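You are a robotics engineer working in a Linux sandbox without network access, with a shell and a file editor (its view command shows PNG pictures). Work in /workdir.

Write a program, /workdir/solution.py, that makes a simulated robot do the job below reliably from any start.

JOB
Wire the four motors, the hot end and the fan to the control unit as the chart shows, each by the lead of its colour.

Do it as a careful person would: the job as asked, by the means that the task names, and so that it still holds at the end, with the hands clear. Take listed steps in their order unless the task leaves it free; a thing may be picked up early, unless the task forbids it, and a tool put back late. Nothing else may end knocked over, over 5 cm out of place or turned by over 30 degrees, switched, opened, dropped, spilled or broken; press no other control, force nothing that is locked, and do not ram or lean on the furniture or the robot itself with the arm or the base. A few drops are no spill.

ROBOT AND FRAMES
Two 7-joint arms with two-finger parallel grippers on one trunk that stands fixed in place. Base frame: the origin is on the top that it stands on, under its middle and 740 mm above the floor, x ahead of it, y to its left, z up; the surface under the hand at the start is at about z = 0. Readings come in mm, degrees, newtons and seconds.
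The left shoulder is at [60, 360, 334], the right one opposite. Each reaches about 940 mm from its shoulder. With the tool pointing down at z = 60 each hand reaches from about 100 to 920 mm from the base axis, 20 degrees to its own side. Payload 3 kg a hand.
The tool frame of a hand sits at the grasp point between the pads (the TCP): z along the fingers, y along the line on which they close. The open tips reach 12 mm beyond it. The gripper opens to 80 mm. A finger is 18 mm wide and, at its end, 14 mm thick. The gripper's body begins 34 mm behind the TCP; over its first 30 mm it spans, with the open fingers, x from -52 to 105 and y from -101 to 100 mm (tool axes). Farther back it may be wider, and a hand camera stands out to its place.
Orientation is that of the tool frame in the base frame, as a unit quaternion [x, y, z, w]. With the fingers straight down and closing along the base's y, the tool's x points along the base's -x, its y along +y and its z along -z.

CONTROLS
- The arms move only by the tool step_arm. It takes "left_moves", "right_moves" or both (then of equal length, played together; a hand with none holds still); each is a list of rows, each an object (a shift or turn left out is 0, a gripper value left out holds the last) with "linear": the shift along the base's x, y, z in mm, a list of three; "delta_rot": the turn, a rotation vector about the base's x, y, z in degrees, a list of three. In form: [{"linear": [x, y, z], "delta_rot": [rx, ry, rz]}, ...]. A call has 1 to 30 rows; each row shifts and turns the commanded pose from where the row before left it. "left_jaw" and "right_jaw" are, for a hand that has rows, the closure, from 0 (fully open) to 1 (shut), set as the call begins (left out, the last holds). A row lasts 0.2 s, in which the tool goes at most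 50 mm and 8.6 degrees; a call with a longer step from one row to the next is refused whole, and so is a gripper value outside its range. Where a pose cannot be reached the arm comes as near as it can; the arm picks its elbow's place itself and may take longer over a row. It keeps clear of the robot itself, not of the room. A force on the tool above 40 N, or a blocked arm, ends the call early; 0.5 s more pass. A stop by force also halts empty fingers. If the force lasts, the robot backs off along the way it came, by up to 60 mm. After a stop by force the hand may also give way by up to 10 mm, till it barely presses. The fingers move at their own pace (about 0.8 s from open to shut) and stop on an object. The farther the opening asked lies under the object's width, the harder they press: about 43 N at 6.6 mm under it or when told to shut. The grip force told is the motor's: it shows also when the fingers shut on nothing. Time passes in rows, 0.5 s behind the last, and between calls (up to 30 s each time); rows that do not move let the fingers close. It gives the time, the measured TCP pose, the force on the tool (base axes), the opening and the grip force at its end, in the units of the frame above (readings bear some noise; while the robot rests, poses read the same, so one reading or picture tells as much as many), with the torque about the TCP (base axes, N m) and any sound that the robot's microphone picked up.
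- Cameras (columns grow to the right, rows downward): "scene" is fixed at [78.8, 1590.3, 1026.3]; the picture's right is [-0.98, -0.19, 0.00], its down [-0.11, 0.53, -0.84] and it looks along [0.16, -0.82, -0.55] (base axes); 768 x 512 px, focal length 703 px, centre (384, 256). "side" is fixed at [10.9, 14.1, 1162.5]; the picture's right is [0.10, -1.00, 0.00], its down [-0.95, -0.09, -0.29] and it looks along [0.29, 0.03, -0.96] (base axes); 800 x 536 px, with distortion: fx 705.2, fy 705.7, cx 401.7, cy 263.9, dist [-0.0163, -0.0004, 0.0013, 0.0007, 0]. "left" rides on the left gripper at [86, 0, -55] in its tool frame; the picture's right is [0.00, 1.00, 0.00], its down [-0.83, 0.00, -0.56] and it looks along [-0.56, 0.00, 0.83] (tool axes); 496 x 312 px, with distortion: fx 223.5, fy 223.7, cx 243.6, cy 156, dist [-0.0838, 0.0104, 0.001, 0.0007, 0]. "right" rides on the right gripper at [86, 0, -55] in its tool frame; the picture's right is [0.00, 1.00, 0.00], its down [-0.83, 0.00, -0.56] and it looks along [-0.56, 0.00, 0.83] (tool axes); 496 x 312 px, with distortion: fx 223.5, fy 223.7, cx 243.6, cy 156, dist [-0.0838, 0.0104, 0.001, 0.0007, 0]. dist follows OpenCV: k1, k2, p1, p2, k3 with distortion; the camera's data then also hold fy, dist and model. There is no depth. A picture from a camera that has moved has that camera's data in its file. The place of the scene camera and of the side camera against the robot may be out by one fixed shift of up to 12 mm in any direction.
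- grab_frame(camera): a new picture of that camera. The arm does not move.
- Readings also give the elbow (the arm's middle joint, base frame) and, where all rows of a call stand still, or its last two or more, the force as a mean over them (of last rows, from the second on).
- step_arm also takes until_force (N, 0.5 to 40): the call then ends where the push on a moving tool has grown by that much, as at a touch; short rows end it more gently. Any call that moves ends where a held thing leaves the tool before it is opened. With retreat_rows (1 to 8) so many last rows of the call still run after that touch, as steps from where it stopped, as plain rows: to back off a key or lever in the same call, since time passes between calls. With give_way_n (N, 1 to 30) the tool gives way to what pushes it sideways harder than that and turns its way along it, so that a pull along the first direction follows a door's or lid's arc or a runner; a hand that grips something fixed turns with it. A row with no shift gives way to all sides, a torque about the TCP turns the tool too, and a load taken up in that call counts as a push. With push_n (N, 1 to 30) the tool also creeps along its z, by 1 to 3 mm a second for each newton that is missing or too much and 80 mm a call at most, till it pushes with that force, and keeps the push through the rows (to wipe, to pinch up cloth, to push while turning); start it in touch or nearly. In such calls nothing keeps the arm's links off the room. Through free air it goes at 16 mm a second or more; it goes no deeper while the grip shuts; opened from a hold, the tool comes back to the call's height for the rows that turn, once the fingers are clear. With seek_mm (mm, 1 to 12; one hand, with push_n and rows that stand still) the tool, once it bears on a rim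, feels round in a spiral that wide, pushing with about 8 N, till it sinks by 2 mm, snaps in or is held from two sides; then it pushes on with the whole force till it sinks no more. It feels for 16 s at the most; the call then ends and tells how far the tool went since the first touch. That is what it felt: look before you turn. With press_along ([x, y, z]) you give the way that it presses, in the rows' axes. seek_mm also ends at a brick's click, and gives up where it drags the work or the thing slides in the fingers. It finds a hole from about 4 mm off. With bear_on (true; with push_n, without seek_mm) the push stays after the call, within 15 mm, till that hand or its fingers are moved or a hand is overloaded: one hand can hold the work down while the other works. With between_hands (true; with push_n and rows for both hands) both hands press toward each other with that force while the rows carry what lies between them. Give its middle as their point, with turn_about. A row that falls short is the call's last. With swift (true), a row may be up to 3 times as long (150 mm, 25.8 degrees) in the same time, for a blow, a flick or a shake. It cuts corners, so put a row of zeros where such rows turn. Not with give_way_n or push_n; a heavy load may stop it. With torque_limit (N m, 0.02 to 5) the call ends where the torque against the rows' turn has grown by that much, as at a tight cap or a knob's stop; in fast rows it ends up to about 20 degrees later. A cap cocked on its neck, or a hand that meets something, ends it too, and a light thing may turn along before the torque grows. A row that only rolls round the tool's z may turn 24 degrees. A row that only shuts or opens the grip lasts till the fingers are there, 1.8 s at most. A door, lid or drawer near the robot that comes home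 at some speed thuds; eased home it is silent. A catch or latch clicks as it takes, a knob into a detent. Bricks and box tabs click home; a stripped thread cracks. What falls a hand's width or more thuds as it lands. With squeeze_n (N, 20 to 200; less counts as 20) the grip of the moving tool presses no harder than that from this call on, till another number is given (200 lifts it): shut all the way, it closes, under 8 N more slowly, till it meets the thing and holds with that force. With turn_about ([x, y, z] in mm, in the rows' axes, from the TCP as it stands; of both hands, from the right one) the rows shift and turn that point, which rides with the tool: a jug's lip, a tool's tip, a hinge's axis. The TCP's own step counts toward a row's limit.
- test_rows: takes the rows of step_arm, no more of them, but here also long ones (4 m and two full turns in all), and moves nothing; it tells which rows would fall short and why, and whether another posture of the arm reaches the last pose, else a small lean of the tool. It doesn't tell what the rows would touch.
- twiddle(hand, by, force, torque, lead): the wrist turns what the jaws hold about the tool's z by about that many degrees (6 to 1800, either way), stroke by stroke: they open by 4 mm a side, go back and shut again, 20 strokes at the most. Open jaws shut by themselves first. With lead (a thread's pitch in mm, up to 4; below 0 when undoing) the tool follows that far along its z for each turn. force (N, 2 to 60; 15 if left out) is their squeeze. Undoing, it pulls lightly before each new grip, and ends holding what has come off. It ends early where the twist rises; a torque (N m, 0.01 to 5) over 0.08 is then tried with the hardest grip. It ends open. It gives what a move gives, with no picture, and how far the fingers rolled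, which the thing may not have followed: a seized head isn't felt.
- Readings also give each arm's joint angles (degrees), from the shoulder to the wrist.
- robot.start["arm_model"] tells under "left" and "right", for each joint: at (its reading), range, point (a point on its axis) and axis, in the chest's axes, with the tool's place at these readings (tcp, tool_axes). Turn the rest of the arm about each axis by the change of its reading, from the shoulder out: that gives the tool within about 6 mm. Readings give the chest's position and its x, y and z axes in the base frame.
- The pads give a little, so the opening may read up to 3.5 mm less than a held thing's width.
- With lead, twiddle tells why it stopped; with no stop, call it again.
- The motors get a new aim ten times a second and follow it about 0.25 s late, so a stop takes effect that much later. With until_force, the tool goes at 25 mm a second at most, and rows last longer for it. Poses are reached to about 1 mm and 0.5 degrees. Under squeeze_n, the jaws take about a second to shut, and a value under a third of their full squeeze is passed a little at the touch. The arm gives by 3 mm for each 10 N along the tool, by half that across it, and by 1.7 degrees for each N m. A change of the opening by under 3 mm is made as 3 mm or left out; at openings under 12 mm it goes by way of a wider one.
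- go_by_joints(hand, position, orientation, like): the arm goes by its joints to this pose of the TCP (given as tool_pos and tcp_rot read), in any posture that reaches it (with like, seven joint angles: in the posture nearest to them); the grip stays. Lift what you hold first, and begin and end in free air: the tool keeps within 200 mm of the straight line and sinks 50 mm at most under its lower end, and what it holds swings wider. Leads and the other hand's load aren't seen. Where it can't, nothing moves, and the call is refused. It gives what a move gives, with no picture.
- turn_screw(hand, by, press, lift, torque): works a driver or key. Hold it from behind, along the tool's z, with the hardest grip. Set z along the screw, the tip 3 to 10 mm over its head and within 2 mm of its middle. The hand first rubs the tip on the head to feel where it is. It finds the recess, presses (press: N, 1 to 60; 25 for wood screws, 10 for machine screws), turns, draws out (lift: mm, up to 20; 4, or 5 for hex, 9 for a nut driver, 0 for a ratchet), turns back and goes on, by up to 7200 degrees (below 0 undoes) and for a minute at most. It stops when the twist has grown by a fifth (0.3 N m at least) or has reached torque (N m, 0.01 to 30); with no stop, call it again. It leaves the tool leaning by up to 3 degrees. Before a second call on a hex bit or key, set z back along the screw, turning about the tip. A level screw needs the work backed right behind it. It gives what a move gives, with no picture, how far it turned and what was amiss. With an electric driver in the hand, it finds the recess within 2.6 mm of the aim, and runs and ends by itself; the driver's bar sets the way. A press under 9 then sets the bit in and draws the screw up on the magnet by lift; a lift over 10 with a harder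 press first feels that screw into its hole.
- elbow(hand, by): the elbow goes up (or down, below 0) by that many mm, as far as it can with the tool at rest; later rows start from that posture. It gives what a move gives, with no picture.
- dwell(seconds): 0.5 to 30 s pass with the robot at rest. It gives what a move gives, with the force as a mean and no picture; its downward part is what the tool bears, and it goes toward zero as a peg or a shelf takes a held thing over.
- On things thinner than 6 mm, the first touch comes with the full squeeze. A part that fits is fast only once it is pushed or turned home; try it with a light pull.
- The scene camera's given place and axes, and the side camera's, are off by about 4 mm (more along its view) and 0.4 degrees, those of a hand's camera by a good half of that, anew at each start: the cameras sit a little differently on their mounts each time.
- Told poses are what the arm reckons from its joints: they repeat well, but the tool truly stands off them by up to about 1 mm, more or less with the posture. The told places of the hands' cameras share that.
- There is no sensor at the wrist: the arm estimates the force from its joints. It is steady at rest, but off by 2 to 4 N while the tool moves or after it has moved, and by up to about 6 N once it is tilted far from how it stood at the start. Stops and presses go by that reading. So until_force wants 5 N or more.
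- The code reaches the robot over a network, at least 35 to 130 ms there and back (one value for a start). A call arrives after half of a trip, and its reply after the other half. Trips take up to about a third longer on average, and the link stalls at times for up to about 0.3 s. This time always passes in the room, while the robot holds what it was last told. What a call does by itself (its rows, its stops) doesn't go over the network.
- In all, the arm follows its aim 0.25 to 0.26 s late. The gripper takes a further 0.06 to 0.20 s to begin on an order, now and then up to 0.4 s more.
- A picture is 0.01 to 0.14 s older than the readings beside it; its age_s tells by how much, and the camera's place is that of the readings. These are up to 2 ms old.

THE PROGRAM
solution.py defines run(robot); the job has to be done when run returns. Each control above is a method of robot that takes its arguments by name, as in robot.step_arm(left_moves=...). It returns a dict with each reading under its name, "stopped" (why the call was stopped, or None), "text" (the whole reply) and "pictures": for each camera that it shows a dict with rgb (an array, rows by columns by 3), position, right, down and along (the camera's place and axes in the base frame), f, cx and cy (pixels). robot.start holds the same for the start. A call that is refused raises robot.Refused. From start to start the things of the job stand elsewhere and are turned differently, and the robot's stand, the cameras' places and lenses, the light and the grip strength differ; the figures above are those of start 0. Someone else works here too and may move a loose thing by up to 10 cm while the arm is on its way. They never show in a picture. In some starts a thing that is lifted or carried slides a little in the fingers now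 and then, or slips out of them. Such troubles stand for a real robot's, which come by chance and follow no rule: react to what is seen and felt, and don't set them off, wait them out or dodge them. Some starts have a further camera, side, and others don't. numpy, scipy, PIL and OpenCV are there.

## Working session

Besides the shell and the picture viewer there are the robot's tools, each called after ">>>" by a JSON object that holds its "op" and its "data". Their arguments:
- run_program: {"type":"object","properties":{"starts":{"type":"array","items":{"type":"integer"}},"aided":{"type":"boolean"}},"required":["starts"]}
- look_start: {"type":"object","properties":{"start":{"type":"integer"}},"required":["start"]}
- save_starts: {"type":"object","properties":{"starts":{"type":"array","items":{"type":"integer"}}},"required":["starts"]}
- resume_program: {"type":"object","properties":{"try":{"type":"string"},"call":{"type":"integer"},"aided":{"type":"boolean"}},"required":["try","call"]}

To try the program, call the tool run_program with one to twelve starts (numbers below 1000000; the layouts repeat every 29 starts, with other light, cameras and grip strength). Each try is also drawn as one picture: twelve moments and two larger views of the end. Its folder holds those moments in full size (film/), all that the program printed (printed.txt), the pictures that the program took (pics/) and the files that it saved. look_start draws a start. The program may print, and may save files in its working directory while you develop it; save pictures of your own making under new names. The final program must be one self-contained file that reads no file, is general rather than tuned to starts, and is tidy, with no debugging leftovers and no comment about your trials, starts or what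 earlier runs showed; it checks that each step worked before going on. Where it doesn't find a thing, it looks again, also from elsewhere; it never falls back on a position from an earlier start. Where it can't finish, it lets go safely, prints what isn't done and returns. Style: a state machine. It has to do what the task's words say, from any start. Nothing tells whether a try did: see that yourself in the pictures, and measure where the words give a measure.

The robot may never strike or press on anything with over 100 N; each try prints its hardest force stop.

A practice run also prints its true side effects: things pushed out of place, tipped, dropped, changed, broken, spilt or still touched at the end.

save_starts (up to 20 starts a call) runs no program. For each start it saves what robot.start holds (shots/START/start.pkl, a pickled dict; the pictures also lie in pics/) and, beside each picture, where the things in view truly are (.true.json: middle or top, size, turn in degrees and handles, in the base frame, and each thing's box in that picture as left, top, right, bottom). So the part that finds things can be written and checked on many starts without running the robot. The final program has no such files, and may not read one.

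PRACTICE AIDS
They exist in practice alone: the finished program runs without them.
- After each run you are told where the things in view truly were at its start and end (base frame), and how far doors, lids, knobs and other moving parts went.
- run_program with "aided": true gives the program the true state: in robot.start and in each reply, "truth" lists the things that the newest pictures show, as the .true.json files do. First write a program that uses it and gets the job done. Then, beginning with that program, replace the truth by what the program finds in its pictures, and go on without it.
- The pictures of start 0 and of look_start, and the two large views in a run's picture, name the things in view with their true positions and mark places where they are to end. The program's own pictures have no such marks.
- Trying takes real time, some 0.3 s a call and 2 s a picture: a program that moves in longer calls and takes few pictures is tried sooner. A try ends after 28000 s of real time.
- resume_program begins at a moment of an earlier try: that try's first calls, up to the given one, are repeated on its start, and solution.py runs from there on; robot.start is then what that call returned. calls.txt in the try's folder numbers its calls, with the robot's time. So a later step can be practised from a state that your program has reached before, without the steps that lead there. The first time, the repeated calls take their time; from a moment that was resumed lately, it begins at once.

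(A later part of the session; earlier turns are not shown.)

```bash
cd /workdir; cat dev/parts/50_job.py
```

```text
# --------------------------------------------------------------------------- the state machine

class Wiring:
    """Each state is a method that does one step, checks it and returns the next state."""

    OPEN = 26                   # the jaws' opening for letting go on the table
    MOST_TASKS = 50
    MOST_SETBACKS = 20

    def __init__(self, robot):
        self.arms = {name: Arm(robot, name) for name in SIDES}
        self.rig = self.planner = self.task = self.held = None
        self.seated = set()     # (colour, end) of the plugs that are home
        self.pressed = set()    # those that looked doubtful and have been tried by touch
        self.tried = []         # (colour, place) of what did not get a plug home
        self.moved = []         # the colours that have been swept or shifted, once for each time
        self.tasks = self.setbacks = self.blank_looks = 0

    def run(self):
        state = self.find_rig
        while state:
            try:
                log(self, state.__name__)  #DBG
                state = state()
            except Setback as setback:
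                print(f'Setback: {setback}')
                self.setbacks += 1
                state = self.recover if state != self.recover and self.setbacks < self.MOST_SETBACKS else self.finish

    # ---- poses

    def lookout(self, arm, x=-36, y=290):
        """Where a hand sees its half of the table from straight above."""
        return Pose(self.rig.world([x, arm.side * y, 330]), self.rig.yaw, -34)

    def aside(self, arm):
        """Where a hand waits while the other one works."""
        return Pose(self.rig.world([0, arm.side * 460, 380]), self.rig.yaw, 0)

    def other(self, arm):
        return next(other for other in self.arms.values() if other is not arm)

    def innermost_first(self):
        """The arms, the one first that has to leave the middle before the other can move."""
        return sorted(self.arms.values(), key=lambda arm: arm.side * self.rig.local(arm.pose.p)[1])

    def withdraw(self, arm):
        """Lift the hand into free air: straight up or, if it is hemmed in, towards the middle."""
        pose = arm.pose
        if pose.p[2] < 140:
            try:
                arm.glide(pose.shifted(25 * UP), arm.outward(pose._replace(p=at_height(pose.p, 160))))
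            except Setback:
                arm.glide(arm.outward(arm.pose.toward(pose._replace(p=np.array([350, 0, 250])), 0.5)))

    def view_sockets(self, arm, ys):
        """Close views of the sockets from these places along the rig."""
        poses = [Pose(arm.rig.world([-20, y, 100]), arm.rig.yaw) for y in ys]
        arm.travel(poses[0].shifted(50 * UP))
        views = []
        for pose in poses:
            arm.glide(pose)
            views.append(arm.look('rig'))
        arm.glide(poses[-1].shifted(50 * UP))
        return views

    # ---- states: getting to know the place

    def find_rig(self):
        """Look for the control unit until two pictures agree on it."""
        sightings, shots = [], {name: [] for name in SIDES}
        for arm in self.arms.values():
            arm.grip(80)
            arm.glide(arm.pose._replace(p=at_height(arm.pose.p, max(arm.pose.p[2], 370))))
        for x, y in [(500, 250), (500, 140), (440, 200), (560, 200), (500, 340)]:
            for arm in self.arms.values():
                arm.travel(Pose(np.array([x, arm.side * y, 340.0]), 0, -34))
                view = arm.look('first')
                shots[arm.name].append((view, arm.pose.p, arm.axes))
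                sightings.append(spot_unit(view))
            support, rig = max(((sum(m for m, r in sightings if m > 0.6 and span(r.origin, rig.origin) < 15), rig)
                                for _, rig in sightings), key=lambda entry: entry[0])
            print('  unit', [(round(m, 2), r.origin.round()) for m, r in sightings])  #DBG
            if len(sightings) > 2 and support > 1.2:
                self.rig = rig
                for arm in self.arms.values():
                    arm.rig, arm.mount = rig, arm.mount + fit_mount(shots[arm.name])
                return self.measure_rig
        print('The control unit was not found.')
        return self.finish

    def measure_rig(self):
        """Each hand finds the sockets with its own camera, so that its small errors cancel."""
        for arm in self.arms.values():
            arm.travel(self.lookout(arm))
        for arm in self.arms.values():
            match, rig = fit_rig(self.view_sockets(arm, [arm.side * 40, arm.side * 230]), arm.rig)
            print('  rig', arm.name, round(match, 2), rig.origin.round(1), round(rig.yaw, 2), arm.mount.round(1))  #DBG
            if match < 0.3:
                self.rig = None
                raise Setback('the sockets are not where the control unit seemed to be')
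            arm.rig = self.rig = rig
            arm.travel(self.lookout(arm))
        for arm in self.arms.values():
            other = self.other(arm)
            arm.neighbour = other.balls(other.posture(self.aside(other)))
        return self.survey

    def survey(self):
        """Look at the whole table and choose what to do next; if nothing, look from elsewhere."""
        self.task = None
        x, y = [(-36, 290), (60, 380), (-36, 190), (-90, 340)][self.blank_looks]
        for arm in self.innermost_first():
            if np.linalg.norm(arm.pose.p - self.lookout(arm, x, y).p) > 5:
                arm.travel(self.lookout(arm, x, y))
        survey = Survey([arm.look('survey') for arm in self.arms.values()], self.rig, self.seated)
        for colour, end in sorted(self.seated - self.pressed):
            if not self.blank_looks and survey.shows_empty(colour, end):
                return self.doubt(colour, end)
        if len(self.seated) == len(COLOURS) * len(ENDS):
            return self.inspect
        self.planner = Planner(survey, self.arms, self.seated, self.tried, self.moved)
        self.task = self.planner.next_task()
        if self.task is None:
            self.blank_looks += 1
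            return self.survey if self.blank_looks < 4 else self.finish
        self.blank_looks, self.tasks = 0, self.tasks + 1
        return self.make_room if self.tasks <= self.MOST_TASKS else self.finish

    # ---- states: handling a lead

    def make_room(self):
        other = self.other(self.task.arm)
        other.travel(self.aside(other))
        return {'wire': self.pick, 'pull': self.pull, 'sweep': self.sweep,
                'unplug': self.unplug, 'press': self.press}[self.task.kind]

    def sweep(self):
        """Set the shut fingers down beside the cable and draw them over the table."""
        arm, (high, above, low, stop) = self.task.arm, self.task.path
        self.tried.append((self.task.colour, low.p))
        self.moved.append(self.task.colour)
        print('  sweep', low.p, round(low.yaw), low.tilt, stop.p)  #DBG
        arm.grip(0)
        arm.travel(high, above, low)
        arm.glide(above)
        if arm.lower(low):
            raise Setback('the fingers came down on something')
        caught = arm.glide(stop, stride=10, until_force=9)
        show(arm, 'swept')  #DBG
        arm.glide(arm.pose.shifted((25 if caught else 6) * ahead(bearing(low.p - stop.p))))
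        self.withdraw(arm)
        return self.survey

    def pull(self):
        """Centre the jaws on the lead, pinch it and lay it down elsewhere; if it is caught, lay it back."""
        _, arm, colour, _, path, hold, grip = self.task
        self.tried.append((colour, hold.p))
        self.moved.append(colour)
        arm.grip(grip.opening)
        arm.travel(*approach(arm, hold, grip))
        view = arm.look('cable')
        hold = spot_cable(view, hold) if grip.opening < self.OPEN else spot_again(view, hold, period=180)
        if hold is None:
            raise Setback(f'the {colour} lead is no longer where it lay')
        high, low, above, grasp = self.way_down(hold)
        arm.glide(high, low, above)
        arm.lower(grasp)
        show(arm, f'pinch {(hold.p - self.task.plug.p).round(1)} to {path[-1].p.round()} {round(path[-1].yaw)}')  #DBG
        if arm.grip(0) < 2:
            raise Setback(f'the jaws missed the {colour} lead')
        show(arm, 'pinched')  #DBG
        caught = arm.glide(above, high, *path[:-1], until_force=10)
        show(arm, f'pulled {caught}')  #DBG
        self.put_down([above, grasp] if caught else path[-2:])
        return self.survey

    def pick(self):
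        """Find the plug again from close by, twice on the way down, and grip it."""
        _, arm, colour, _, _, plug, grip = self.task
        self.tried.append((colour, plug.p))
        arm.grip(grip.opening)
        arm.travel(*approach(arm, plug, grip))
        views = [arm.look('high')]
        plug = spot_again(views[0], plug)
        if plug is None:
            raise Setback(f'the {colour} plug is no longer where it lay')
        plug = fit_plug(views, plug)
        down = self.way_down(plug)
        arm.glide(*down[:2])
        views.append(arm.look('low'))
        plug = fit_plug(views, plug)
        print('  plug', plug.p.round(1), np.round([plug.yaw, plug.pitch, plug.roll]), round(plug.match, 2))  #DBG
        if plug.match < self.least_match():
            raise Setback(f'the {colour} plug does not show clearly')
        above, grasp = self.way_down(plug)[2:]
        arm.glide(above)
        if arm.lower(grasp):
            raise Setback(f'the fingers came down on something at the {colour} plug')
        width = arm.grip(0)
        show(arm, f'grasp {arm.joints.round()} {arm.posture(grasp)}')  #DBG
        if 16.2 < width < 20:
            width = self.square_up()
        if 9 < width < 20:
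            frame = arm.axes * [-1, 1, -1]
            self.held = Plug(colour, (plug.p - arm.pose.p) @ frame * [1, 0, 1], 0, 1, plug.pitch - arm.pose.tilt)
        if not 13.5 < width < 17:
            raise Setback(f'the jaws stopped at {width} mm, not at the width of a {colour} plug that lies flat')
        retreat = grasp.shifted(2 * UP - 18 * ahead(grasp.yaw))
        if self.planner.is_pinned(plug) and arm.can_glide(arm.joints, [grasp, retreat, retreat.shifted(12 * UP)], margin=2):
            arm.glide(retreat, retreat.shifted(12 * UP), stride=8)
            above = retreat.shifted(15 * UP)
        self.lift(above, down[0])
        self.check_held()
        return self.carry

    def square_up(self):
        """The plug leans between the pads: press it flat on the table, with the grip eased."""
        arm = self.task.arm
        arm.grip(0, squeeze_n=20)
        arm.glide(arm.pose._replace(p=at_height(arm.pose.p, 8)), stride=1, until_force=18)
        show(arm, 'squared')  #DBG
        return arm.grip(0, squeeze_n=200)

    def lift(self, *poses):
        """Raise the held plug; slowly, if its lead has to be drawn from under one that is wired."""
        if self.task.arm.glide(*poses, until_force=10 if self.planner.is_trapped(self.task.colour) else None):
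            raise Setback(f'the {self.task.colour} lead is caught, or has slipped')

    def attempts(self):
        return sum(colour == self.task.colour for colour, _ in self.tried)

    def least_match(self):
        """How well a plug has to show to be trusted: less well, the more often it was tried."""
        return max(0.47 - 0.06 * self.attempts(), 0.2)

    def way_down(self, plug):
        """The approach to the plug, askew if the hand only fits so: the jaws will turn the plug."""
        arm = self.task.arm
        for slant in (0, 4, -4, 8, -8, 12, -12):
            down = approach(arm, plug._replace(yaw=plug.yaw + slant), self.task.grip)
            if arm.can_glide(arm.joints, down, margin=2):
                return down
            print('   why', slant, why(arm, down, 2, arm.joints))  #DBG
        raise Setback(f'the hand does not fit at the {plug.colour} plug')

    def check_held(self):
        """See and feel that the plug is still between the pads, and how it sits there."""
        arm = self.task.arm
        held = fit_held(arm.look('held'), self.held, arm.pose.p, arm.axes * [-1, 1, -1])
        print('  held', held.p.round(1), (held.p - self.held.p).round(1), np.round([held.yaw, held.pitch], 1), round(held.match, 2), arm.read('width'), arm.read('ft_force'))  #DBG
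        if arm.read('width') < 13.5 or held.match < self.least_match():
            raise Setback(f'the {held.colour} plug has slipped in the fingers')
        self.held = held

    def carry(self):
        arm, path = self.task.arm, self.task.path
        if path[0].p[2] == HANG_Z:
            self.lift(path[0])
            arm.glide(path[1])
            arm.call('dwell', seconds=1.5)
            path = path[2:]
        arm.glide(*path, *docking(arm, self.held, self.task.end)[:2], stride=30)
        return self.plug_in

    def plug_in(self):
        """Line the plug up with its socket, feel for the hole and push until it snaps home."""
        arm, colour, end = self.task.arm, self.task.colour, self.task.end
        way = ahead(arm.rig.yaw)
        for rise in (0, 2.5, -2.5):
            self.check_held()
            _, before, home = (pose.shifted(rise * UP) for pose in docking(arm, self.held, end))
            if abs(self.held.pitch + home.tilt) > 14 or not arm.fits(home, 1):
                raise Setback(f'the {colour} plug sits askew in the fingers')
            arm.glide(before, home.shifted(-11 * way))
            arm.glide(home.shifted(5 * way), stride=1.0, until_force=28)
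            show(arm, f'push {(arm.pose.p - home.p).round(1)}')  #DBG
            if not arm.heard('snap'):
                arm.play(arm.STILL * 3, push_n=30, seek_mm=4, press_along=way.tolist())
                show(arm, f'seek {(arm.pose.p - home.p).round(1)} ' + str(arm.reading.get(f'the {arm.name} tool went since the first touch')))  #DBG
            if arm.heard('snap'):
                return self.let_go
            arm.glide(arm.pose.shifted(-STAND_OFF * way), stride=10)
        raise Setback(f'the {colour} plug did not go into the {end}')

    def let_go(self):
        """Open the jaws no wider than the neighbouring plugs allow, and leave upwards."""
        arm = self.task.arm
        self.seated.add((self.task.colour, self.task.end))
        self.pressed.clear()
        self.forget_attempts()
        self.held = None
        arm.grip(20)
        show(arm, 'open')  #DBG
        self.withdraw(arm)
        return self.survey

    def forget_attempts(self):
        self.tried = [attempt for attempt in self.tried if attempt[0] != self.task.colour]
        self.moved = [colour for colour in self.moved if colour != self.task.colour]

    def unplug(self):
        """Draw the plug out by its body and lay it aside; the lead's other plug is to go first."""
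        _, arm, colour, end, _, far, grip = self.task
        held = in_hand(colour, grip)
        _, before, home = docking(arm, held, end)
        arm.grip(grip.opening)
        arm.travel(home.shifted(110 * UP), home)
        arm.glide(home.shifted(18 * UP))
        if arm.lower(home) or not 13.5 < arm.grip(0) < 17:
            raise Setback(f'the {colour} plug could not be gripped at the {end}')
        arm.glide(before, stride=1.5)
        show(arm, 'unplugged')  #DBG
        self.seated.remove((colour, end))
        self.forget_attempts()
        self.lay_aside(held, far)
        self.tried += [(colour, arm.pose.p)] * 2
        return self.survey

    def lay_aside(self, held, far=None):
        """Lay the held plug on a free place or, if there is none, straight down."""
        arm = self.task.arm
        self.withdraw(arm)
        pose = arm.pose
        path = self.planner.resting_path(arm, arm.joints, held, pose, pose.yaw, far)
        print('  aside', path and path[-1])  #DBG
        self.put_down(path or [pose, pose._replace(p=at_height(pose.p, 18))])

    def put_down(self, path):
        arm = self.task.arm
        arm.glide(*path[:-1])
        arm.lower(path[-1])
        self.held = None
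        arm.grip(self.OPEN)
        self.withdraw(arm)

    # ---- states: the end, and setbacks

    def inspect(self):
        """Look closely at every plug in its socket."""
        for arm in self.arms.values():
            self.other(arm).travel(self.aside(self.other(arm)))
            views = self.view_sockets(arm, [arm.side * y for y in (48, 190, 290)])
            for colour, end in sorted(self.seated - self.pressed):
                if CHART[colour].hand == arm.name:
                    seat = arm.rig.seat(colour, end)
                    plug = fit_seated(min(views, key=lambda view: span(view.origin, seat)), colour, seat, arm.rig.yaw)
                    print('  seated', colour, end, (plug.p - seat).round(1), round(plug.match, 2))  #DBG
                    if plug.match < 0.35 or span(plug.p, seat) > 3.2:
                        return self.doubt(colour, end)
            arm.travel(self.lookout(arm))
        return self.finish

    def doubt(self, colour, end):
        self.pressed.add((colour, end))
        self.task = Task('press', self.arms[CHART[colour].hand], colour, end)
        return self.make_room

    def press(self):
        """With the fingers astride the cable, push on the back of a plug that does not look home."""
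        _, arm, colour, end = self.task[:4]
        way = ahead(arm.rig.yaw)
        home = Pose(arm.rig.seat(colour, end) - 22 * way + 8 * UP, arm.rig.yaw)
        behind = home.shifted(-9 * way)
        arm.grip(12)
        arm.travel(behind.shifted(110 * UP), behind)
        arm.glide(behind.shifted(18 * UP))
        if not arm.lower(behind):
            felt = arm.glide(home.shifted(9 * way), stride=1.0, until_force=26)
            show(arm, f'press {colour} {end} {felt} {(arm.pose.p - home.p).round(1)}')  #DBG
            if not felt:
                print(f'The {colour} lead has come off the {end}.')
                self.seated.remove((colour, end))
            arm.glide(arm.pose.shifted(-4 * way))
        self.withdraw(arm)
        return self.survey

    def recover(self):
        """Lay down what the hand still holds, get it into free air and start afresh."""
        if self.rig is None:
            return self.find_rig
        if self.task:
            arm, held = self.task.arm, self.held
            self.held = None
            if held and arm.read('width') > 5:
                self.lay_aside(held)
            arm.grip(self.OPEN)
        for arm in self.arms.values():
            self.withdraw(arm)
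        return self.survey

    def finish(self):
        """Leave the hands open and clear, and tell what is not done."""
        for arm in self.arms.values():
            try:
                arm.grip(self.OPEN)
                self.withdraw(arm)
                if self.rig:
                    arm.travel(self.aside(arm))
            except Setback as setback:
                print(f'Setback: {setback}')
        missing = [f'{colour} lead at the {CHART[colour].name if end == "device" else "control unit"}'
                   for colour in COLOURS for end in ENDS if (colour, end) not in self.seated]
        print('Not done: ' + ', '.join(missing) if missing else 'All six leads are wired.')
        return None


def run(robot):
    Wiring(robot).run()
```

```bash
cd /workdir; cat dev/parts/30_view.py dev/parts/32_fit.py dev/parts/34_plugs.py dev/parts/36_survey.py dev/parts/debug.py
```

```text
# --------------------------------------------------------------------------- seeing

class View:
    """A hand camera's picture, white-balanced, and the map from the room into it."""

    def __init__(self, picture, shift=0.0):
        self.origin = np.array(picture['position']) + shift
        self.axes = np.array([picture['right'], picture['down'], picture['along']])
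        self.focus = np.array([picture['f'], picture.get('fy', picture['f'])])
        self.centre = np.array([picture['cx'], picture['cy']])
        self.dist = picture.get('dist', [0] * 5)
        rgb = picture['rgb'].astype(np.float32) + 1
        pixels = rgb[::4, ::4].reshape(-1, 3)
        grey = pixels[(pixels.min(1) > 0.7 * pixels.max(1)) & (pixels.max(1) < 240)]
        cast = np.median(grey / grey.mean(1, keepdims=True), axis=0) if len(grey) else 1
        self.rgb = (rgb / cast).astype(np.float32)
        self.white = self.rgb.min(2)
        hue = cv2.cvtColor(self.rgb / 255, cv2.COLOR_RGB2HSV)[..., 0]
        off = abs(unwrap(hue - np.array([wire.hue for wire in CHART.values()])[:, None, None]))
        strength = np.clip((self.rgb.max(2) - self.white) / (self.rgb.max(2) + 20) - 0.1, 0, 1)
        self.tints = dict(zip(COLOURS, ((off == off.min(0)) * (off < 25) * strength).astype(np.float32)))
        # Glare shifts the hue of a plug's band, so bands are matched more loosely than cables.
        self.bands = dict(zip(COLOURS, ((off < 38) * strength).astype(np.float32)))
        self.size = np.array(self.white.shape[::-1])
        self.finger_row = self.centre[1] + 0.26 * self.focus[1]

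    def project(self, points):
        local = (points - self.origin) @ self.axes.T
        depth = np.maximum(local[..., 2], 1e-3)
        x, y = (np.clip(local[..., k] / depth, -1.8, 1.8) for k in (0, 1))
        k1, k2, p1, p2, k3 = self.dist
        r2 = x * x + y * y
        gain = 1 + r2 * (k1 + r2 * (k2 + r2 * k3))
        bent = np.stack([x * gain + 2 * p1 * x * y + p2 * (r2 + 2 * x * x),
                         y * gain + p1 * (r2 + 2 * y * y) + 2 * p2 * x * y], -1)
        return bent * self.focus + self.centre

    def shows(self, points):
        """Which points lie in the picture, clear of the part that the fingers may hide?"""
        pixel = self.project(points)
        return ((pixel > 2) & (pixel < [self.size[0] - 3, self.finger_row])).all(-1)

    def sample(self, image, points):
        """The image's values at a two-dimensional array of points in the room."""
        pixel = self.project(points).astype(np.float32)
        return cv2.remap(image, pixel[..., 0], pixel[..., 1], cv2.INTER_LINEAR, borderMode=cv2.BORDER_REPLICATE)


def spot_unit(view):
    """Find the control unit by its row of white labels. Gives (match from 0 to 1, Rig)."""
    cell, top = 2.0, 59.0
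    x, y = np.meshgrid(np.arange(4, 70, cell), np.arange(-104, 105, cell), indexing='ij')
    labels = (abs(x - 21.5) < 11.5) & (abs(y) < 96) & (abs((y % 32) - 16) < 15)
    template = cv2.GaussianBlur(labels.astype(np.float32), (0, 0), 0.8)
    xs, ys = np.arange(-250, 250, cell), np.arange(-450, 450, cell)
    grid = lattice(xs, ys, [top]).reshape(len(xs), len(ys), 3)
    best = (0.0, None)
    for yaw in range(-12, 13, 2):
        points = grid @ turn(yaw).T + at_height(view.origin, 0)
        flat = np.where(view.shows(points), view.sample(view.white, points), 120).astype(np.float32)
        match = cv2.matchTemplate(flat, template, cv2.TM_CCOEFF_NORMED)
        row, column = np.unravel_index(match.argmax(), match.shape)
        if match[row, column] > best[0]:
            origin = points[row, column] - turn(yaw) @ [x[0, 0], y[0, 0], 0]
            best = (float(match[row, column]), Rig(origin[0], origin[1], yaw))
    return best


def edges(*lines):
    """Points along lines, each given as (one end, other end, the way to its bright side)."""
    points, ways = [], []
    for start, end, way in lines:
        count = max(2, int(np.linalg.norm(np.subtract(end, start)) / 1.5))
        points += list(np.linspace(start, end, count))
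        ways += [way] * count
    return np.array([points, ways], float)


def mirrored(model):
    """An edge model together with its mirror image in y."""
    return np.concatenate([model, model * [1, -1, 1]], axis=1)


def edge_match(view, image, model, places, axes, blur, scale=40.0):
    """How well the model's edges show in the image, for each of many poses of the model.
    In a colour image any change counts, whichever side is the brighter."""
    points = places[:, None] + model[0] @ axes.transpose(0, 2, 1)
    ways = model[1] @ axes.transpose(0, 2, 1)
    rays = points - view.origin
    distance = np.linalg.norm(rays, axis=2, keepdims=True)
    across = np.sqrt(np.maximum(1 - ((rays * ways).sum(2, keepdims=True) / distance) ** 2, 0.1))
    step = ways * blur * distance / view.focus[0] / across
    rise = view.sample(image, points + step) - view.sample(image, points - step)
    if rise.ndim == 3:
        rise = np.linalg.norm(rise, axis=2)
    return (rise / (abs(rise) + scale)).mean(1)


def search(score, guess, spread, rounds=12, count=300):
    """Maximise score(candidates, blur) near guess, from a coarse blur to a fine one."""
    random = np.random.default_rng(0)
    mean, scatter = np.array(guess, float), np.diag(np.square(spread))
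    for blur in np.geomspace(3.0, 0.9, rounds):
        candidates = random.multivariate_normal(mean, scatter, count)
        best = candidates[np.argsort(score(candidates, blur))[-count // 8:]]
        mean, scatter = best.mean(0), 0.85 * np.cov(best.T) + 0.3 * scatter
    return mean, float(score(mean[None], 1.2)[0])


def fit_mount(shots):
    """How far a hand's camera sits off its told place, in the tool frame. It is judged by the
    pads of the wide open jaws in shots (view, the tool's place, the tool's axes)."""
    y = 40 + 9.3
    pads = mirrored(edges(([9, y, -4], [9, y, 9], [0, 1, 0]),
                          ([8, y - 1, -5], [-8, y - 1, -5], [0, 1, 0]),
                          ([9, y - 8, 10.3], [9, y - 1, 10.3], [0, 0, 1])))

    def score(shifts, blur):
        return np.mean([edge_match(view, view.white, pads, tcp - shifts @ axes.T, axes[None], blur)
                        for view, tcp, axes in shots], axis=0)

    guesses = lattice([-3, 3], [0], [-3, 3])
    return max((search(score, guess, [2.5, 2.5, 2.5]) for guess in guesses), key=lambda found: found[1])[0]


def turns(yaws, pitches=0.0, rolls=0.0):
    """As turn, for arrays of angles."""
    angles = np.stack(np.broadcast_arrays(yaws, -pitches, rolls), -1)
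    return Rotation.from_euler('ZYX', angles, degrees=True).as_matrix()


def fit_rig(views, rig):
    """Refine the rig's place on the rims of the empty sockets. Gives (match, Rig)."""
    rims = []
    for wire in CHART.values():
        y, z = wire.tongue / 2 + 0.8, 3.0
        rim = mirrored(edges(([0, y, 1 - z], [0, y, z - 1], [0, 1, 0]), ([0, 1, z], [0, y - 1, z], [0, 0, 1]),
                             ([0, 1, -z], [0, y - 1, -z], [0, 0, -1]),
                             ([0, 11, -7], [0, 11, 7], [0, -1, 0])))
        rims += [rim + [[[0, place, SOCKET_Z]], [[0, 0, 0]]] for place in (wire.device, wire.unit)]
    rims = np.concatenate(rims, axis=1)
    seen = [rims[:, view.shows(rig.world(rims[0])) & (abs(rig.local(view.origin)[1] - rims[0, :, 1]) < 130)]
            for view in views]

    def score(poses, blur):
        return np.mean([edge_match(view, view.white, model, poses * [1, 1, 0], turns(poses[:, 2]), blur)
                        for view, model in zip(views, seen)], axis=0)

    place, match = search(score, [*rig.origin[:2], rig.yaw], [3, 4, 1])
    return match, Rig(*place)


Plug = namedtuple('Plug', 'colour p yaw match pitch roll', defaults=(0.0, 0.0))
PLUG_OUTLINE = lattice(np.arange(-12, 21, 4), [-8, 0, 8], [0])


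def evenly(signs):
    """A mean over the last axis that is low where any one of the signs is missing."""
    return np.exp(np.log(np.clip(signs, 0.01, 1)).mean(-1))


def distinct(plugs):
    """The best of these sightings first, without repeats of the same plug."""
    kept = []
    for plug in sorted(plugs, key=lambda plug: -plug.match):
        if all(span(plug.p, other.p) > (28 if plug.colour == other.colour else 12) for other in kept):
            kept.append(plug)
    return kept


def spot_plugs(view, middle, reach, colours=COLOURS):
    """Plugs on the table within reach (x, y) of middle: a pale body, a band, a cable behind."""
    xs, ys = (np.arange(m - r - 30, m + r + 30) for m, r in zip(middle, reach))
    tops = lattice(xs, ys, [2 * PLUG_Z]).reshape(len(xs), len(ys), 3)
    white = view.sample(view.white, tops)
    shown = view.shows(tops)
    pale = cv2.dilate(cv2.blur(white, (7, 7)), np.ones((15, 15))) > 1.12 * cv2.blur(white, (61, 61))
    usable = np.zeros_like(pale)
    usable[30:-30:2, 30:-30:2] = (pale & ndimage.minimum_filter(shown, 21))[30:-30:2, 30:-30:2]
    yaws = np.arange(-180, 180, 10.0)
    spin = turns(yaws)[:, :2, :2]

    def probe(image, cells, points):
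        """The image at points given from the band's middle, for every cell and yaw."""
        offsets = np.rint(np.einsum('aij,pj->api', spin, points)).astype(int)
        return image[cells[:, 0, None, None] + offsets[..., 0], cells[:, 1, None, None] + offsets[..., 1]]

    plugs = []
    for colour in colours:
        stripe = view.sample(view.bands[colour], tops)
        tint = cv2.dilate(view.sample(view.tints[colour], tops), np.ones((5, 5)))
        cells = np.argwhere(usable & (stripe > 0.06))
        if not len(cells):
            continue
        table = np.median(probe(white, cells, lattice([0, 8, 16, 24], [-15, 15])), axis=2, keepdims=True)
        body = evenly(probe(white, cells, np.vstack([lattice([8, 13], [-5, 0, 5]), [[18, 0], [23, 0]]])) / table - 1)
        band = evenly(probe(stripe, cells, lattice([0], [-6, -2, 2, 6]))
                      - probe(stripe, cells, lattice([8], [-6, -2, 2, 6])).mean(2, keepdims=True))
        cable = evenly(probe(tint, cells, lattice([-12, -17, -22], [0])))
        runs_on = probe(tint, cells, np.array([22 * ahead(a)[:2] for a in range(-110, 111, 20)])).max(2)
        match = np.cbrt(body * band * cable) * (cable > 0.04) * (1 - 0.5 * np.minimum(runs_on / cable, 1))
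        while match.max() > 0.1:
            cell, way = np.unravel_index(match.argmax(), match.shape)
            p = at_height(tops[tuple(cells[cell])], PLUG_Z) + 6.5 * ahead(yaws[way])
            plugs.append(Plug(colour, p, yaws[way], float(match.max())))
            match[np.hypot(*(cells - cells[cell]).T) < 26] = 0
    return distinct(plugs)


def spot_again(view, plug, period=360):
    """A plug as a closer view shows it, or None. With a period of 180 it may point either way."""
    for seen in spot_plugs(view, plug.p[:2], (25, 25), [plug.colour]):
        slant = (seen.yaw - plug.yaw + 90) % period - 90
        if abs(slant) < 40:
            return seen._replace(yaw=plug.yaw + slant)
    return None


def spot_cable(view, place):
    """A place on a lead, moved sideways to where a view from behind shows the lead; or None."""
    shifts = np.arange(-14, 15.0)
    points = place.p + lattice(np.arange(-8, 9, 2), shifts, [0]).reshape(-1, len(shifts), 3) @ turn(place.yaw).T
    profile = view.sample(view.tints[place.colour], points).mean(0)
    if profile.max() < 0.08:
        return None
    return place._replace(p=place.p + np.average(shifts, weights=profile ** 2) * ahead(place.yaw + 90))


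# A plug's edges in its own frame, as seen from behind and above: the pale body's and the band's.
BODY_EDGES = mirrored(edges(
    ([-9.7, 0.8, 5.5], [-9.7, 7, 5.5], [-1, 0, 0]), ([-3.1, 0.8, 5.5], [-3.1, 7, 5.5], [1, 0, 0]),
    ([-1, 8, 5.5], [11, 8, 5.5], [0, -1, 0]), ([-12, 8, -4.5], [-12, 8, 4.5], [0, -1, 0]),
    ([-12, 4, -5.3], [-12, 7.1, -5.3], [0, 0, 1]), ([-12, 4.5, -5.3], [-12, 6.5, -5.3], [0, 0, 1]),
    ([19.1, 0.4, 1.8], [19.1, 3.5, 1.8], [-1, 0, 0]), ([19.1, 1, 1.8], [19.1, 3, 1.8], [-1, 0, 0])))
BAND_EDGES = mirrored(edges(
    ([-9.5, 0.8, 5.5], [-9.5, 7, 5.5], [1, 0, 0]), ([-3.2, 0.8, 5.5], [-3.2, 7, 5.5], [-1, 0, 0]),
    ([-9, 8.1, 5.5], [-4, 8.1, 5.5], [0, -1, 0]), ([-19, 3.1, 0], [-13, 3.1, 0], [0, -1, 0])))


def plug_match(view, colour, places, axes, blur):
    return (0.6 * edge_match(view, view.white, BODY_EDGES, places, axes, blur)
            + 0.4 * edge_match(view, view.bands[colour], BAND_EDGES, places, axes, blur, scale=0.15))


def fit_plug(views, plug, shape=(1, 1, 1)):
    """Refine a plug's pose from views taken behind and above it. If it does not seem to lie
    flat, try the shape that it has when it stands on its edge."""
    def score(poses, blur):
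        axes, rise = turns(*poses[:, 3:].T) * shape, poses[:, 2] - PLUG_Z * shape[2]
        lean = np.square(poses[:, 4:] / 75).sum(1) + np.square(rise / np.where(rise < 0, 15, 50))
        return np.mean([plug_match(view, plug.colour, poses[:, :3], axes, blur) for view in views], 0) - lean

    found, match = search(score, [*plug.p, plug.yaw, 0, 0], [2.5, 2.5, 1.5, 6, 6, 6], rounds=16)
    fits = [Plug(plug.colour, found[:3], found[3], match, *found[4:])]
    if match < 0.45 and shape[1] == 1:
        fits.append(fit_plug(views, plug, shape=(1, 11 / 16, 16 / 11)))
    return max(fits, key=lambda fit: fit.match)


def fit_seated(view, colour, seat, yaw):
    """A plug at its socket, found by how far it stands out and how it is cocked."""
    poses = lattice(np.arange(-12, 2, 0.5), np.arange(-2, 2.1, 0.5), [-1.5, -0.5], [-4, -2, 0, 2, 4])
    places = seat + poses[:, :3] @ turn(yaw).T
    matches = plug_match(view, colour, places, turns(yaw + poses[:, 3]), 1.2)
    return Plug(colour, places[matches.argmax()], yaw, matches.max())


# What shows of a plug between the pads: the band's edges, and the two ends against the room.
HELD_BAND = mirrored(edges(([-9.6, 0.7, 5.5], [-9.6, 6.5, 5.5], [1, 0, 0]), ([-3.2, 0.7, 5.5], [-3.2, 6.5, 5.5], [-1, 0, 0]),
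                           ([-17, 3.1, 0], [-13, 3.4, 0], [0, -1, 0])))
HELD_ENDS = mirrored(edges(([-12, 4, -5.3], [-12, 7, -5.3], [0, 0, 1]), ([-12, 4.7, -5.3], [-12, 6.3, -5.3], [0, 0, 1]),
                           ([11.8, 4.6, 5.5], [11.8, 6.8, 5.5], [1, 0, 0]), ([19.1, 0.5, 1.8], [19.1, 3, 1.8], [1, 0, 0])))


def fit_held(view, held, tcp, frame):
    """A held plug's pose in the hand's upright frame (x ahead, z up), from the last one known.
    One picture tells little about the depth, so the plug is taken to have kept that."""
    ray = (tcp + frame @ held.p - view.origin) @ frame
    ray /= np.linalg.norm(ray)

    def score(poses, blur):
        places, axes = tcp + poses[:, :3] @ frame.T, frame @ turns(poses[:, 3], poses[:, 4])
        doubt = (np.square([(poses[:, :3] - held.p) @ ray / 8, poses[:, 1] / 12, poses[:, 3] / 40]).sum(0)
                 + 0.06 * np.tanh(abs(poses[:, 4] - held.pitch) / 8))
        return (0.6 * edge_match(view, view.bands[held.colour], HELD_BAND, places, axes, blur, scale=0.15)
                + 0.4 * edge_match(view, view.rgb, HELD_ENDS, places, axes, blur) - doubt)

    found, match = search(score, [*held.p, 0, held.pitch], [2.5, 0.7, 2.5, 1.5, 7], rounds=18, count=400)
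    return Plug(held.colour, found[:3], found[3], match, found[4])


class Survey:
    """The leads as overview pictures show them: cables as points, loose plugs, seated plugs."""

    def __init__(self, views, rig, seated):
        self.views, self.rig = views, rig
        xs, ys = np.arange(-390, 160, 2.0), np.arange(-610, 611, 2.0)
        local = lattice(xs, ys, [3]).reshape(len(xs), len(ys), 3)
        grid = rig.world(local)
        ranges = np.array([np.where(view.shows(grid), np.linalg.norm(grid - view.origin, axis=2), np.inf)
                           for view in views])
        table = np.isfinite(ranges.min(0)) & ((local[..., 0] < -4) | (abs(local[..., 1]) > rig.HALF_LENGTH + 10))
        tints = np.array([np.choose(ranges.argmin(0), [view.sample(view.tints[colour], grid) for view in views])
                          for colour in COLOURS])
        self.cables, self.breaks, self.obstacles = {}, {}, {}
        for colour, tint in zip(COLOURS, tints):
            pieces, _ = ndimage.label(table & (tint > 0.1) & (tint == tints.max(0)), np.ones((3, 3)))
            lengths = np.array([0] + [2 * np.hypot(*pieces[box].shape) for box in ndimage.find_objects(pieces)])
            cable = lengths[pieces] > 14
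            eyes = np.array([view.origin for view in views])[ranges.argmin(0)[cable]]
            self.cables[colour] = self.raised(grid[cable], eyes, [end for end in ENDS if (colour, end) in seated], colour)
            self.breaks[colour] = max((lengths > 32).sum() - 1, 0)      # where other leads lie over it
        sightings = distinct([plug for view in views
                              for plug in spot_plugs(view, (rig.origin[0] - 130, view.origin[1]), (250, 400))
                              if plug.match > 0.17 and not self.is_at_socket(view, plug)])
        self.plugs = {colour: [plug for plug in sightings if plug.colour == colour][:3] for colour in COLOURS}

    def raised(self, points, eyes, ends, colour):
        """A cable's points, slid up along their lines of sight where it rises to a socket."""
        for end in ends:
            distance = np.linalg.norm((points - self.rig.seat(colour, end))[:, :2], axis=1)
            z = np.maximum(np.interp(distance, [45, 130], [SOCKET_Z, 0]), points[:, 2])
            points = eyes + (points - eyes) * ((eyes[:, 2] - z) / (eyes[:, 2] - points[:, 2]))[:, None]
        return points

    def is_at_socket(self, view, plug):
        """Is this sighting a plug in one of its sockets, mistaken for one on the table?"""
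        raised = view.origin + (plug.p - view.origin) * (view.origin[2] - SOCKET_Z) / (view.origin[2] - PLUG_Z)
        return abs(unwrap(plug.yaw - self.rig.yaw)) < 40 and any(
            span(raised, self.rig.seat(plug.colour, end)) < 14 for end in ENDS)

    def shows_empty(self, colour, end):
        """Is the place in front of this socket in view, without the band of its plug?"""
        shifts = lattice(np.arange(-4, 5), np.arange(-4, 5), [0])[:, None]
        band = self.rig.seat(colour, end) + (shifts + lattice([-6.4], [-5, 0, 5], [PLUG_Z])) @ self.rig.axes.T
        return max((view.sample(view.bands[colour], band).min(1).max()
                    for view in self.views if view.shows(band).all()), default=1) < 0.16

    def stations(self, colour, start, distances):
        """Follow a cable from start. Gives (distance, the place there as a plug that points back)."""
        points = np.vstack([start, self.cables[colour]])
        tree = cKDTree(points[:, :2])
        along = dijkstra(tree.sparse_distance_matrix(tree, 22), indices=0)
        for distance in distances:
            near, far = (points[abs(along - distance - offset) < 4] for offset in (-8, 8))
            if len(near) and len(far):
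                near, far = near.mean(0), far.mean(0)
                yield distance, Plug(colour, (near + far) / 2, bearing(near - far), 1)

    def room(self, points, colour, cables=COLOURS):
        """The distance, up to 60, from the points to the other leads' plugs and to these of their cables."""
        if (colour, cables) not in self.obstacles:
            things = [np.full((1, 3), 1e4)]
            for other in COLOURS:
                if other != colour:
                    things += [plug.p + PLUG_OUTLINE @ turn(plug.yaw).T for plug in self.plugs[other]]
                    things += [self.cables[other]] * (other in cables)
            self.obstacles[colour, cables] = cKDTree(np.vstack(things)[:, :2])
        return min(60.0, self.obstacles[colour, cables].query(np.reshape(points, (-1, 3))[:, :2])[0].min())


import pickle, time
_n=[0]; _t0=time.time()
np.set_printoptions(precision=1,suppress=True,linewidth=220,legacy='1.25')
def dump(arm, r, tag):
    d={'pic':r['pictures'][arm.name],'truth':r.get('truth'),'hand':arm.name,'tag':tag,'mount':arm.mount,'rig':arm.rig and (*arm.rig.origin[:2],arm.rig.yaw),
       'state':{k:v for k,v in arm.reading.items() if k not in('pictures','truth','arm_model')}}
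    pickle.dump(d,open(f'd{_n[0]:03d}_{tag}.pkl','wb')); _n[0]+=1
def show(arm,tag):
    l=arm.reading; p=arm.pose
    print('   ',tag,p.p,round(p.yaw,1),round(p.tilt,1),'F',arm.read('ft_force'),'w',arm.read('width'),(l['stopped'] or '')[:50],l.get('heard',''))
def log(job,name):
    if name in('survey','recover','finish','inspect'): print(name,'t',max(a.reading['time_s'] for a in job.arms.values()),'real',round(time.time()-_t0),'d',_n[0],'seated',len(job.seated))
import builtins
_log=open('log.txt','w')
def print(*a):
    builtins.print(*a,file=_log,flush=True)
    if a and isinstance(a[0],str) and not a[0].startswith((' ','survey','recover','inspect')): builtins.print(*a)
def why(self,poses,margin=4.0,j=None):
    j=self.posture(poses[0]) if j is None else j; last=j
    if j is None: return ('start',poses[0])
    for pose in [poses[0]]+self.steps(poses[0],poses[1:],45):
        j=self.follow(j,pose)
        if j is None: return ('ik',pose.p.round(),round(pose.yaw),round(pose.tilt),round(span(pose.p,self.shoulder)),last.round())
        if not self.is_free(j,margin):
            nb=self.neighbour; self.neighbour=np.zeros((0,4)); k=self.is_free(j,margin); self.neighbour=nb
            return ('other arm' if k else 'hit',self.rig.local(pose.p).round(),round(pose.yaw),round(pose.tilt),self.rig.local(self.chain(j)[2][3]).round(),j.round())
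        last=j
```

```bash
cd /workdir; cat dev/build.sh dev/mkresume.py dev/sumr.sh dev/lg.sh dev/svs.py; ls runs | tail -30; nproc
```

```text
#!/bin/bash
cd /workdir
if [ "$1" = final ]; then cat dev/parts/[0-9]*.py | grep -v '#DBG$' | sed -E "s/\.look\('[a-z]+'\)/.look()/; s/def look\(self, tag=''\)/def look(self)/" > solution.py
else cat dev/parts/[0-9]*.py dev/parts/debug.py $1 > solution.py; fi
python -m py_compile solution.py && wc -l solution.py
# mkresume.py RUN START "seated expr" [extra code] -> dev/exp_resume.py
import sys; sys.path.insert(0,'dev')
from data import *
run,s=sys.argv[1],int(sys.argv[2]); D=list(data(run,'survey',s))[:2]
st=pickle.load(open(f'shots/{s%29}/start.pkl','rb'))
cal={d['hand']:([float(x) for x in d['rig']],d['mount'].tolist()) for d in D}
open('dev/exp_resume.py','w').write(f'''
def run(robot):
    print('has model','arm_model' in robot.start)
    robot.start.setdefault('arm_model',{st['arm_model']!r})
    job=Wiring(robot); ALL={{(c,e) for c in COLOURS for e in ENDS}}
    for n,(r,m) in {cal!r}.items(): job.arms[n].rig=job.rig=Rig(*r); job.arms[n].mount=np.array(m)
    for a in job.arms.values(): o=job.other(a); a.neighbour=o.balls(o.posture(job.aside(o)))
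    job.seated={sys.argv[3]}
    {sys.argv[4] if len(sys.argv)>4 else ''}
    job.find_rig=job.survey; job.run()
''')
#!/bin/bash
# one line a start: sumr.sh RUN
for d in /workdir/runs/$1_start*; do
  f=$d/log.txt
  echo "$(basename $d): $(grep '^finish' $f | cut -c8-60) | tasks $(grep -c '^  plan' $f) pull $(grep -c '^  plan.* pull' $f) sweep $(grep -c '^  plan.* sweep' $f) unplug $(grep -c unplugged $f) seek $(grep -c ' seek ' $f) press $(grep -c ' press ' $f) sq $(grep -c squared $f) fallback $(grep -c fallback $f) setbacks $(grep -c ^Setback $f) | $(tail -1 $f | cut -c1-60)"
done
#!/bin/bash
# compact log: lg.sh RUN_startS [grep pattern]
sed 's/Pose(p=array//g; s/array//g; s/stopped in row [0-9]* ([a-z]* hand): //; s/Grip(back=//; s/above=//; s/tilt=//g' /workdir/runs/$1/log.txt | sed 's/grasp \[[^]]*\] \[[^]]*\]/grasp/' | grep -v '^    open' | grep "${2:-.}" | cut -c1-${3:-150}
# survey pictures of runs as top views:  svs.py "run:start:idx,idx ..." [res]
import sys,time; sys.path.insert(0,'dev')
from t_survey import *
def surveys(run,start):
    D=list(data(run,'survey',start)); out=[]
    for a,b in zip(D[::2],D[1::2]): out.append(([view(S,a),view(S,b)],S.Rig(*b['rig']),a['file'][-15:-11]))
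    return out
if __name__=='__main__':
    res=float(sys.argv[2]) if len(sys.argv)>2 else 2.0
    ims=[];lab=[]
    for spec in sys.argv[1].split():
      run,start,idx=spec.split(':'); L=surveys(run,start)
      for i in eval(f'[{idx}]'):
        vs,rig,n=L[i]; sv=S.Survey(vs,rig,set()); im,px=picture(sv,res)
        for c in S.COLOURS:
            for p in sv.plugs[c]: cv2.line(im,px(p.p),px(p.p+40*S.ahead(p.yaw)),RGB[c],1)
        ims.append(Image.fromarray(im).crop((int(100/res),int(50/res),int(1140/res),int(490/res)))); lab.append(f'{start}: {i} {n}')
    sheet(ims,'view/a.png',cols=2 if res<2 else 3,labels=lab)
032_start23
033_start23
034_start23
035_start23
036_start23
037_start23
038_start23
039_start23
040_start23
041_start121
041_start152
041_start182
041_start214
041_start244
041_start277
041_start307
041_start339
041_start35
041_start370
042_start339
043_start339
044_start339
045_start339
046_start339
047_start339
048_start339
049_start339
050_start339
051_start339
052_start339
2
```

```bash
cd /workdir; dev/lg.sh 041_start339 'plan\|Setback\|options\|aside\|unplugged' 170 | head -90
```

```text
  options [(-313, 'green', 'l', 'sweep'), (37, 'blue', 'l', 'device'), (55, 'orange', 'r', 'device'), (129, 'red', 'l', 'device'), (260, 'purple', 'r', 'device'), (325, '
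  plan left green sweep -313 None None
  options [(91, 'orange', 'r', 'device'), (129, 'red', 'l', 'device'), (267, 'purple', 'r', 'device'), (333, 'blue', 'l', 'device'), (520, 'green', 'l', 'device'), (597, 
  plan right orange device 91 (([299., -39.]), 90.0) 9, 10.3, 9, opening=26)
  options [(-1000, 'orange', 'r', 'unit'), (-440, 'orange', 'r', 'device'), (237, 'red', 'r', 'pull'), (288, 'purple', 'r', 'device'), (363, 'yellow', 'r', 'device'), (38
  plan right orange unit -1000 (([261., -37.]), 90.0) 2, 10.3, 0, opening=26)
  options [(31, 'purple', 'r', 'device'), (71, 'red', 'l', 'device'), (339, 'blue', 'l', 'device'), (353, 'yellow', 'r', 'device'), (634, 'green', 'l', 'sweep'), (649, 'g
  plan right purple device 31 (([ 435., -395.]), -90.0) 9, 10.3, 9, opening=26)
  options [(-975, 'purple', 'r', 'unit'), (-440, 'purple', 'r', 'device'), (70, 'red', 'l', 'device'), (356, 'yellow', 'r', 'device'), (390, 'blue', 'l', 'device'), (550,
  plan right purple unit -975 (([246.,  85.]), 170.0) 2, 11.5, 0, opening=26)
Setback: the jaws stopped at 10.4 mm, not at the width of a purple plug that lies flat
  aside ([329.9, 158.5,  17.6]), yaw=120.0, -1.0678654662749119)
  options [(-975, 'purple', 'r', 'unit'), (-640, 'purple', 'r', 'device'), (339, 'red', 'l', 'device'), (354, 'yellow', 'r', 'device'), (561, 'blue', 'l', 'device'), (645
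  plan right purple unit -975 (([328., 160.]), 130.0) 2, 11.5, 0, opening=26)
Setback: the jaws stopped at 10.4 mm, not at the width of a purple plug that lies flat
  aside ([330.4, 187.5,  17.6]), yaw=120.0, 1.0259839020816515)
  options [(-865, 'purple', 'r', 'unit'), (-840, 'purple', 'r', 'device'), (340, 'red', 'l', 'device'), (355, 'yellow', 'r', 'device'), (580, 'blue', 'l', 'device'), (648
  plan right purple unit -865 (([331., 179.]), 120.0) 2, 11.5, 0, opening=26)
Setback: the jaws stopped at 10.4 mm, not at the width of a purple plug that lies flat
  aside ([295.5, 157.4,  17.5]), yaw=120.0, 1.6483789595318021)
  options [(-1040, 'purple', 'r', 'device'), (-455, 'purple', 'r', 'unit'), (341, 'red', 'l', 'device'), (355, 'yellow', 'r', 'device'), (410, 'blue', 'l', 'sweep'), (687
  plan right purple device -1040 (([294., 158.]), 140.0) 8, 10.3, 12.0, opening=21)
    unplugged [ 422.6 -110.6   47.4] -0.2 11.9 F [0.8, -1.4, -0.8] w 15.2  pop
  aside ([ 386.7, -170.7,   15.8]), yaw=0.0, 11.82076135595413)
  options [(49, 'purple', 'r', 'device'), (322, 'red', 'l', 'device'), (353, 'yellow', 'r', 'device'), (564, 'blue', 'l', 'device'), (690, 'green', 'l', 'sweep'), (835, '
  plan right purple device 49 (([339., 107.]), 120.0) 9, 10.3, 9, opening=26)
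Setback: the jaws stopped at 10.0 mm, not at the width of a purple plug that lies flat
  aside ([329.6, -60. ,  18.4]), yaw=90.0, 11.641703532944947)
  options [(110, 'purple', 'r', 'device'), (164, 'red', 'l', 'device'), (311, 'blue', 'l', 'device'), (623, 'green', 'l', 'sweep'), (638, 'green', 'l', 'device'), (644, '
  plan right purple device 110 (([312., -48.]), 40.0) 9, 10.3, 9, opening=26)
  options [(-575, 'purple', 'r', 'unit'), (-440, 'purple', 'r', 'device'), (71, 'red', 'l', 'device'), (361, 'yellow', 'r', 'device'), (394, 'blue', 'l', 'device'), (624,
  plan right purple unit -575 (([245.,  55.]), 100.0) 2, 11.5, 0, opening=26)
Setback: the purple plug sits askew in the fingers
  aside ([328.5, 160.6,  20.6]), yaw=120.0, 0.8014589280685347)
  options [(-1000, 'purple', 'r', 'unit'), (-640, 'purple', 'r', 'device'), (321, 'red', 'l', 'device'), (368, 'yellow', 'r', 'device'), (586, 'blue', 'l', 'device'), (66
  plan right purple unit -1000 (([343., 156.]), 90.0) 2, 10.3, 0, opening=26)
Setback: the jaws stopped at 17.4 mm, not at the width of a purple plug that lies flat
  aside ([330.3, 187.8,  14.6]), yaw=120.0, 3.969239536314314)
  options [(-975, 'purple', 'r', 'unit'), (-840, 'purple', 'r', 'device'), (321, 'red', 'l', 'device'), (370, 'yellow', 'r', 'device'), (578, 'blue', 'l', 'device'), (666
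  plan right purple unit -975 (([334., 181.]), 110.0) 2, 11.5, 0, opening=26)
Setback: the jaws stopped at 10.4 mm, not at the width of a purple plug that lies flat
  aside ([295.4, 157.5,  17.4]), yaw=120.0, -0.3884777103500939)
  options [(-1040, 'purple', 'r', 'device'), (-855, 'purple', 'r', 'unit'), (321, 'red', 'l', 'device'), (370, 'yellow', 'r', 'device'), (599, 'blue', 'l', 'device'), (68
  plan right purple device -1040 (([288., 154.]), 130.0) 8, 10.3, 12.0, opening=21)
    unplugged [ 422.3 -110.4   47.6] -0.0 12.4 F [-1.2, -0.5, -0.7] w 15.2  pop
  aside ([ 386.6, -170.7,   15.8]), yaw=0.0, 12.287908419719491)
  options [(236, 'purple', 'r', 'device'), (321, 'red', 'l', 'device'), (370, 'yellow', 'r', 'device'), (585, 'blue', 'l', 'device'), (690, 'green', 'l', 'sweep'), (835, 
  plan right purple device 236 (([299., 128.]), 120.0) 9, 11.5, 9, opening=26)
Setback: the jaws stopped at 10.4 mm, not at the width of a purple plug that lies flat
  aside ([299.1, -58.6,  16.9]), yaw=120.0, 9.5773816874279)
  options [(96, 'purple', 'r', 'device'), (135, 'red', 'l', 'device'), (327, 'blue', 'l', 'device'), (370, 'yellow', 'r', 'device'), (456, 'green', 'l', 'pull'), (517, 'g
  plan right purple device 96 (([264., -51.]), 160.0) 9, 10.3, 9, opening=26)
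Setback: the jaws stopped at 10.4 mm, not at the width of a purple plug that lies flat
  aside ([302. , -55.1,  13.9]), yaw=150.0, 7.767127779367535)
  options [(91, 'purple', 'r', 'device'), (164, 'red', 'l', 'device'), (328, 'blue', 'l', 'device'), (452, 'green', 'l', 'pull'), (517, 'green', 'l', 'device'), (620, 'ye
  plan right purple device 91 (([292., -53.]), 160.0) 9, 10.3, 9, opening=26)
Setback: the jaws stopped at 10.4 mm, not at the width of a purple plug that lies flat
  aside ([302.4, -85.3,  15.7]), yaw=150.0, 5.500482161595942)
  options [(96, 'purple', 'r', 'device'), (165, 'red', 'l', 'device'), (336, 'blue', 'l', 'device'), (450, 'green', 'l', 'pull'), (516, 'green', 'l', 'device'), (620, 'ye
  plan right purple device 96 (([284., -87.]), 170.0) 9, 10.3, 9, opening=26)
Setback: the jaws stopped at 10.4 mm, not at the width of a purple plug that lies flat
  aside ([337.9, -85.6,  14.8]), yaw=150.0, 5.294379565971005)
  options [(87, 'purple', 'r', 'device'), (112, 'red', 'l', 'device'), (327, 'blue', 'l', 'device'), (452, 'green', 'l', 'pull'), (517, 'green', 'l', 'device'), (620, 'ye
  plan right purple device 87 (([ 326., -100.]), 170.0) 9, 10.3, 9, opening=26)
Setback: the jaws stopped at 10.4 mm, not at the width of a purple plug that lies flat
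  aside ([338.1, -55.7,  17.5]), yaw=150.0, 2.8577166780904957)
  options [(83, 'purple', 'r', 'device'), (130, 'red', 'l', 'device'), (208, 'blue', 'l', 'pull'), (379, 'blue', 'l', 'sweep'), (452, 'green', 'l', 'pull'), (517, 'green'
  plan right purple device 83 (([322., -68.]), 160.0) 9, 10.3, 9, opening=26)
Setback: the jaws stopped at 18.1 mm, not at the width of a purple plug that lies flat
  aside ([ 302.2, -115.2,   11.7]), yaw=150.0, 3.0110003093419215)
  options [(96, 'purple', 'r', 'device'), (113, 'red', 'l', 'device'), (299, 'blue', 'l', 'device'), (451, 'green', 'l', 'pull'), (516, 'green', 'l', 'device'), (620, 'ye
  plan right purple device 96 (([ 292., -118.]), 170.0) 9, 10.3, 9, opening=26)
  options [(-1000, 'purple', 'r', 'unit'), (-440, 'purple', 'r', 'device'), (114, 'red', 'l', 'device'), (352, 'blue', 'l', 'device'), (370, 'yellow', 'r', 'device'), (45
  plan right purple unit -1000 (([225.,  73.]), 150.0) 2, 10.3, 0, opening=26)
Setback: the purple plug does not show clearly
  options [(-890, 'purple', 'r', 'unit'), (-640, 'purple', 'r', 'device'), (115, 'red', 'l', 'device'), (352, 'blue', 'l', 'device'), (370, 'yellow', 'r', 'device'), (450
  plan right purple unit -890 (([225.,  74.]), 150.0) 2, 10.3, 0, opening=26)
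Setback: the purple plug does not show clearly
  options [(-840, 'purple', 'r', 'device'), (-780, 'purple', 'r', 'unit'), (-645, 'purple', 'r', 'pull'), (114, 'red', 'l', 'device'), (350, 'blue', 'l', 'device'), (370,
  plan right purple device -840 (([225.,  74.]), 150.0) 8, 10.3, 12.0, opening=21)
    unplugged [ 422.8 -110.8   48.3] 0.0 12.0 F [-1.2, -0.2, -1.6] w 15.2  pop
  aside ([387.4, 335.3,  15.8]), yaw=30.0, 11.934075246781632)
  options [(68, 'purple', 'r', 'device'), (71, 'red', 'l', 'device'), (370, 'yellow', 'r', 'device'), (372, 'blue', 'l', 'device'), (478, 'green', 'l', 'pull'), (537, 'gr
  plan right purple device 68 (([210., 108.]), -180.0) 9, 10.3, 9, opening=26)
Setback: the purple plug sits askew in the fingers
  aside ([322.5, -54.5,  16.8]), yaw=30.0, 11.934214255551868)
  options [(-502, 'purple', 'r', 'pull'), (-321, 'purple', 'r', 'sweep'), (71, 'red', 'l', 'device'), (327, 'blue', 'l', 'device'), (370, 'yellow', 'r', 'device'), (457, 
  plan right purple pull -502 (([ 374., -299.]), 57.754632480600606) 0, 10.5, 0, opening=16)
  options [(-127, 'purple', 'l', 'sweep'), (71, 'red', 'l', 'device'), (327, 'blue', 'l', 'device'), (370, 'yellow', 'r', 'device'), (458, 'green', 'l', 'pull'), (517, 'g
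  plan left purple sweep -127 None None
```

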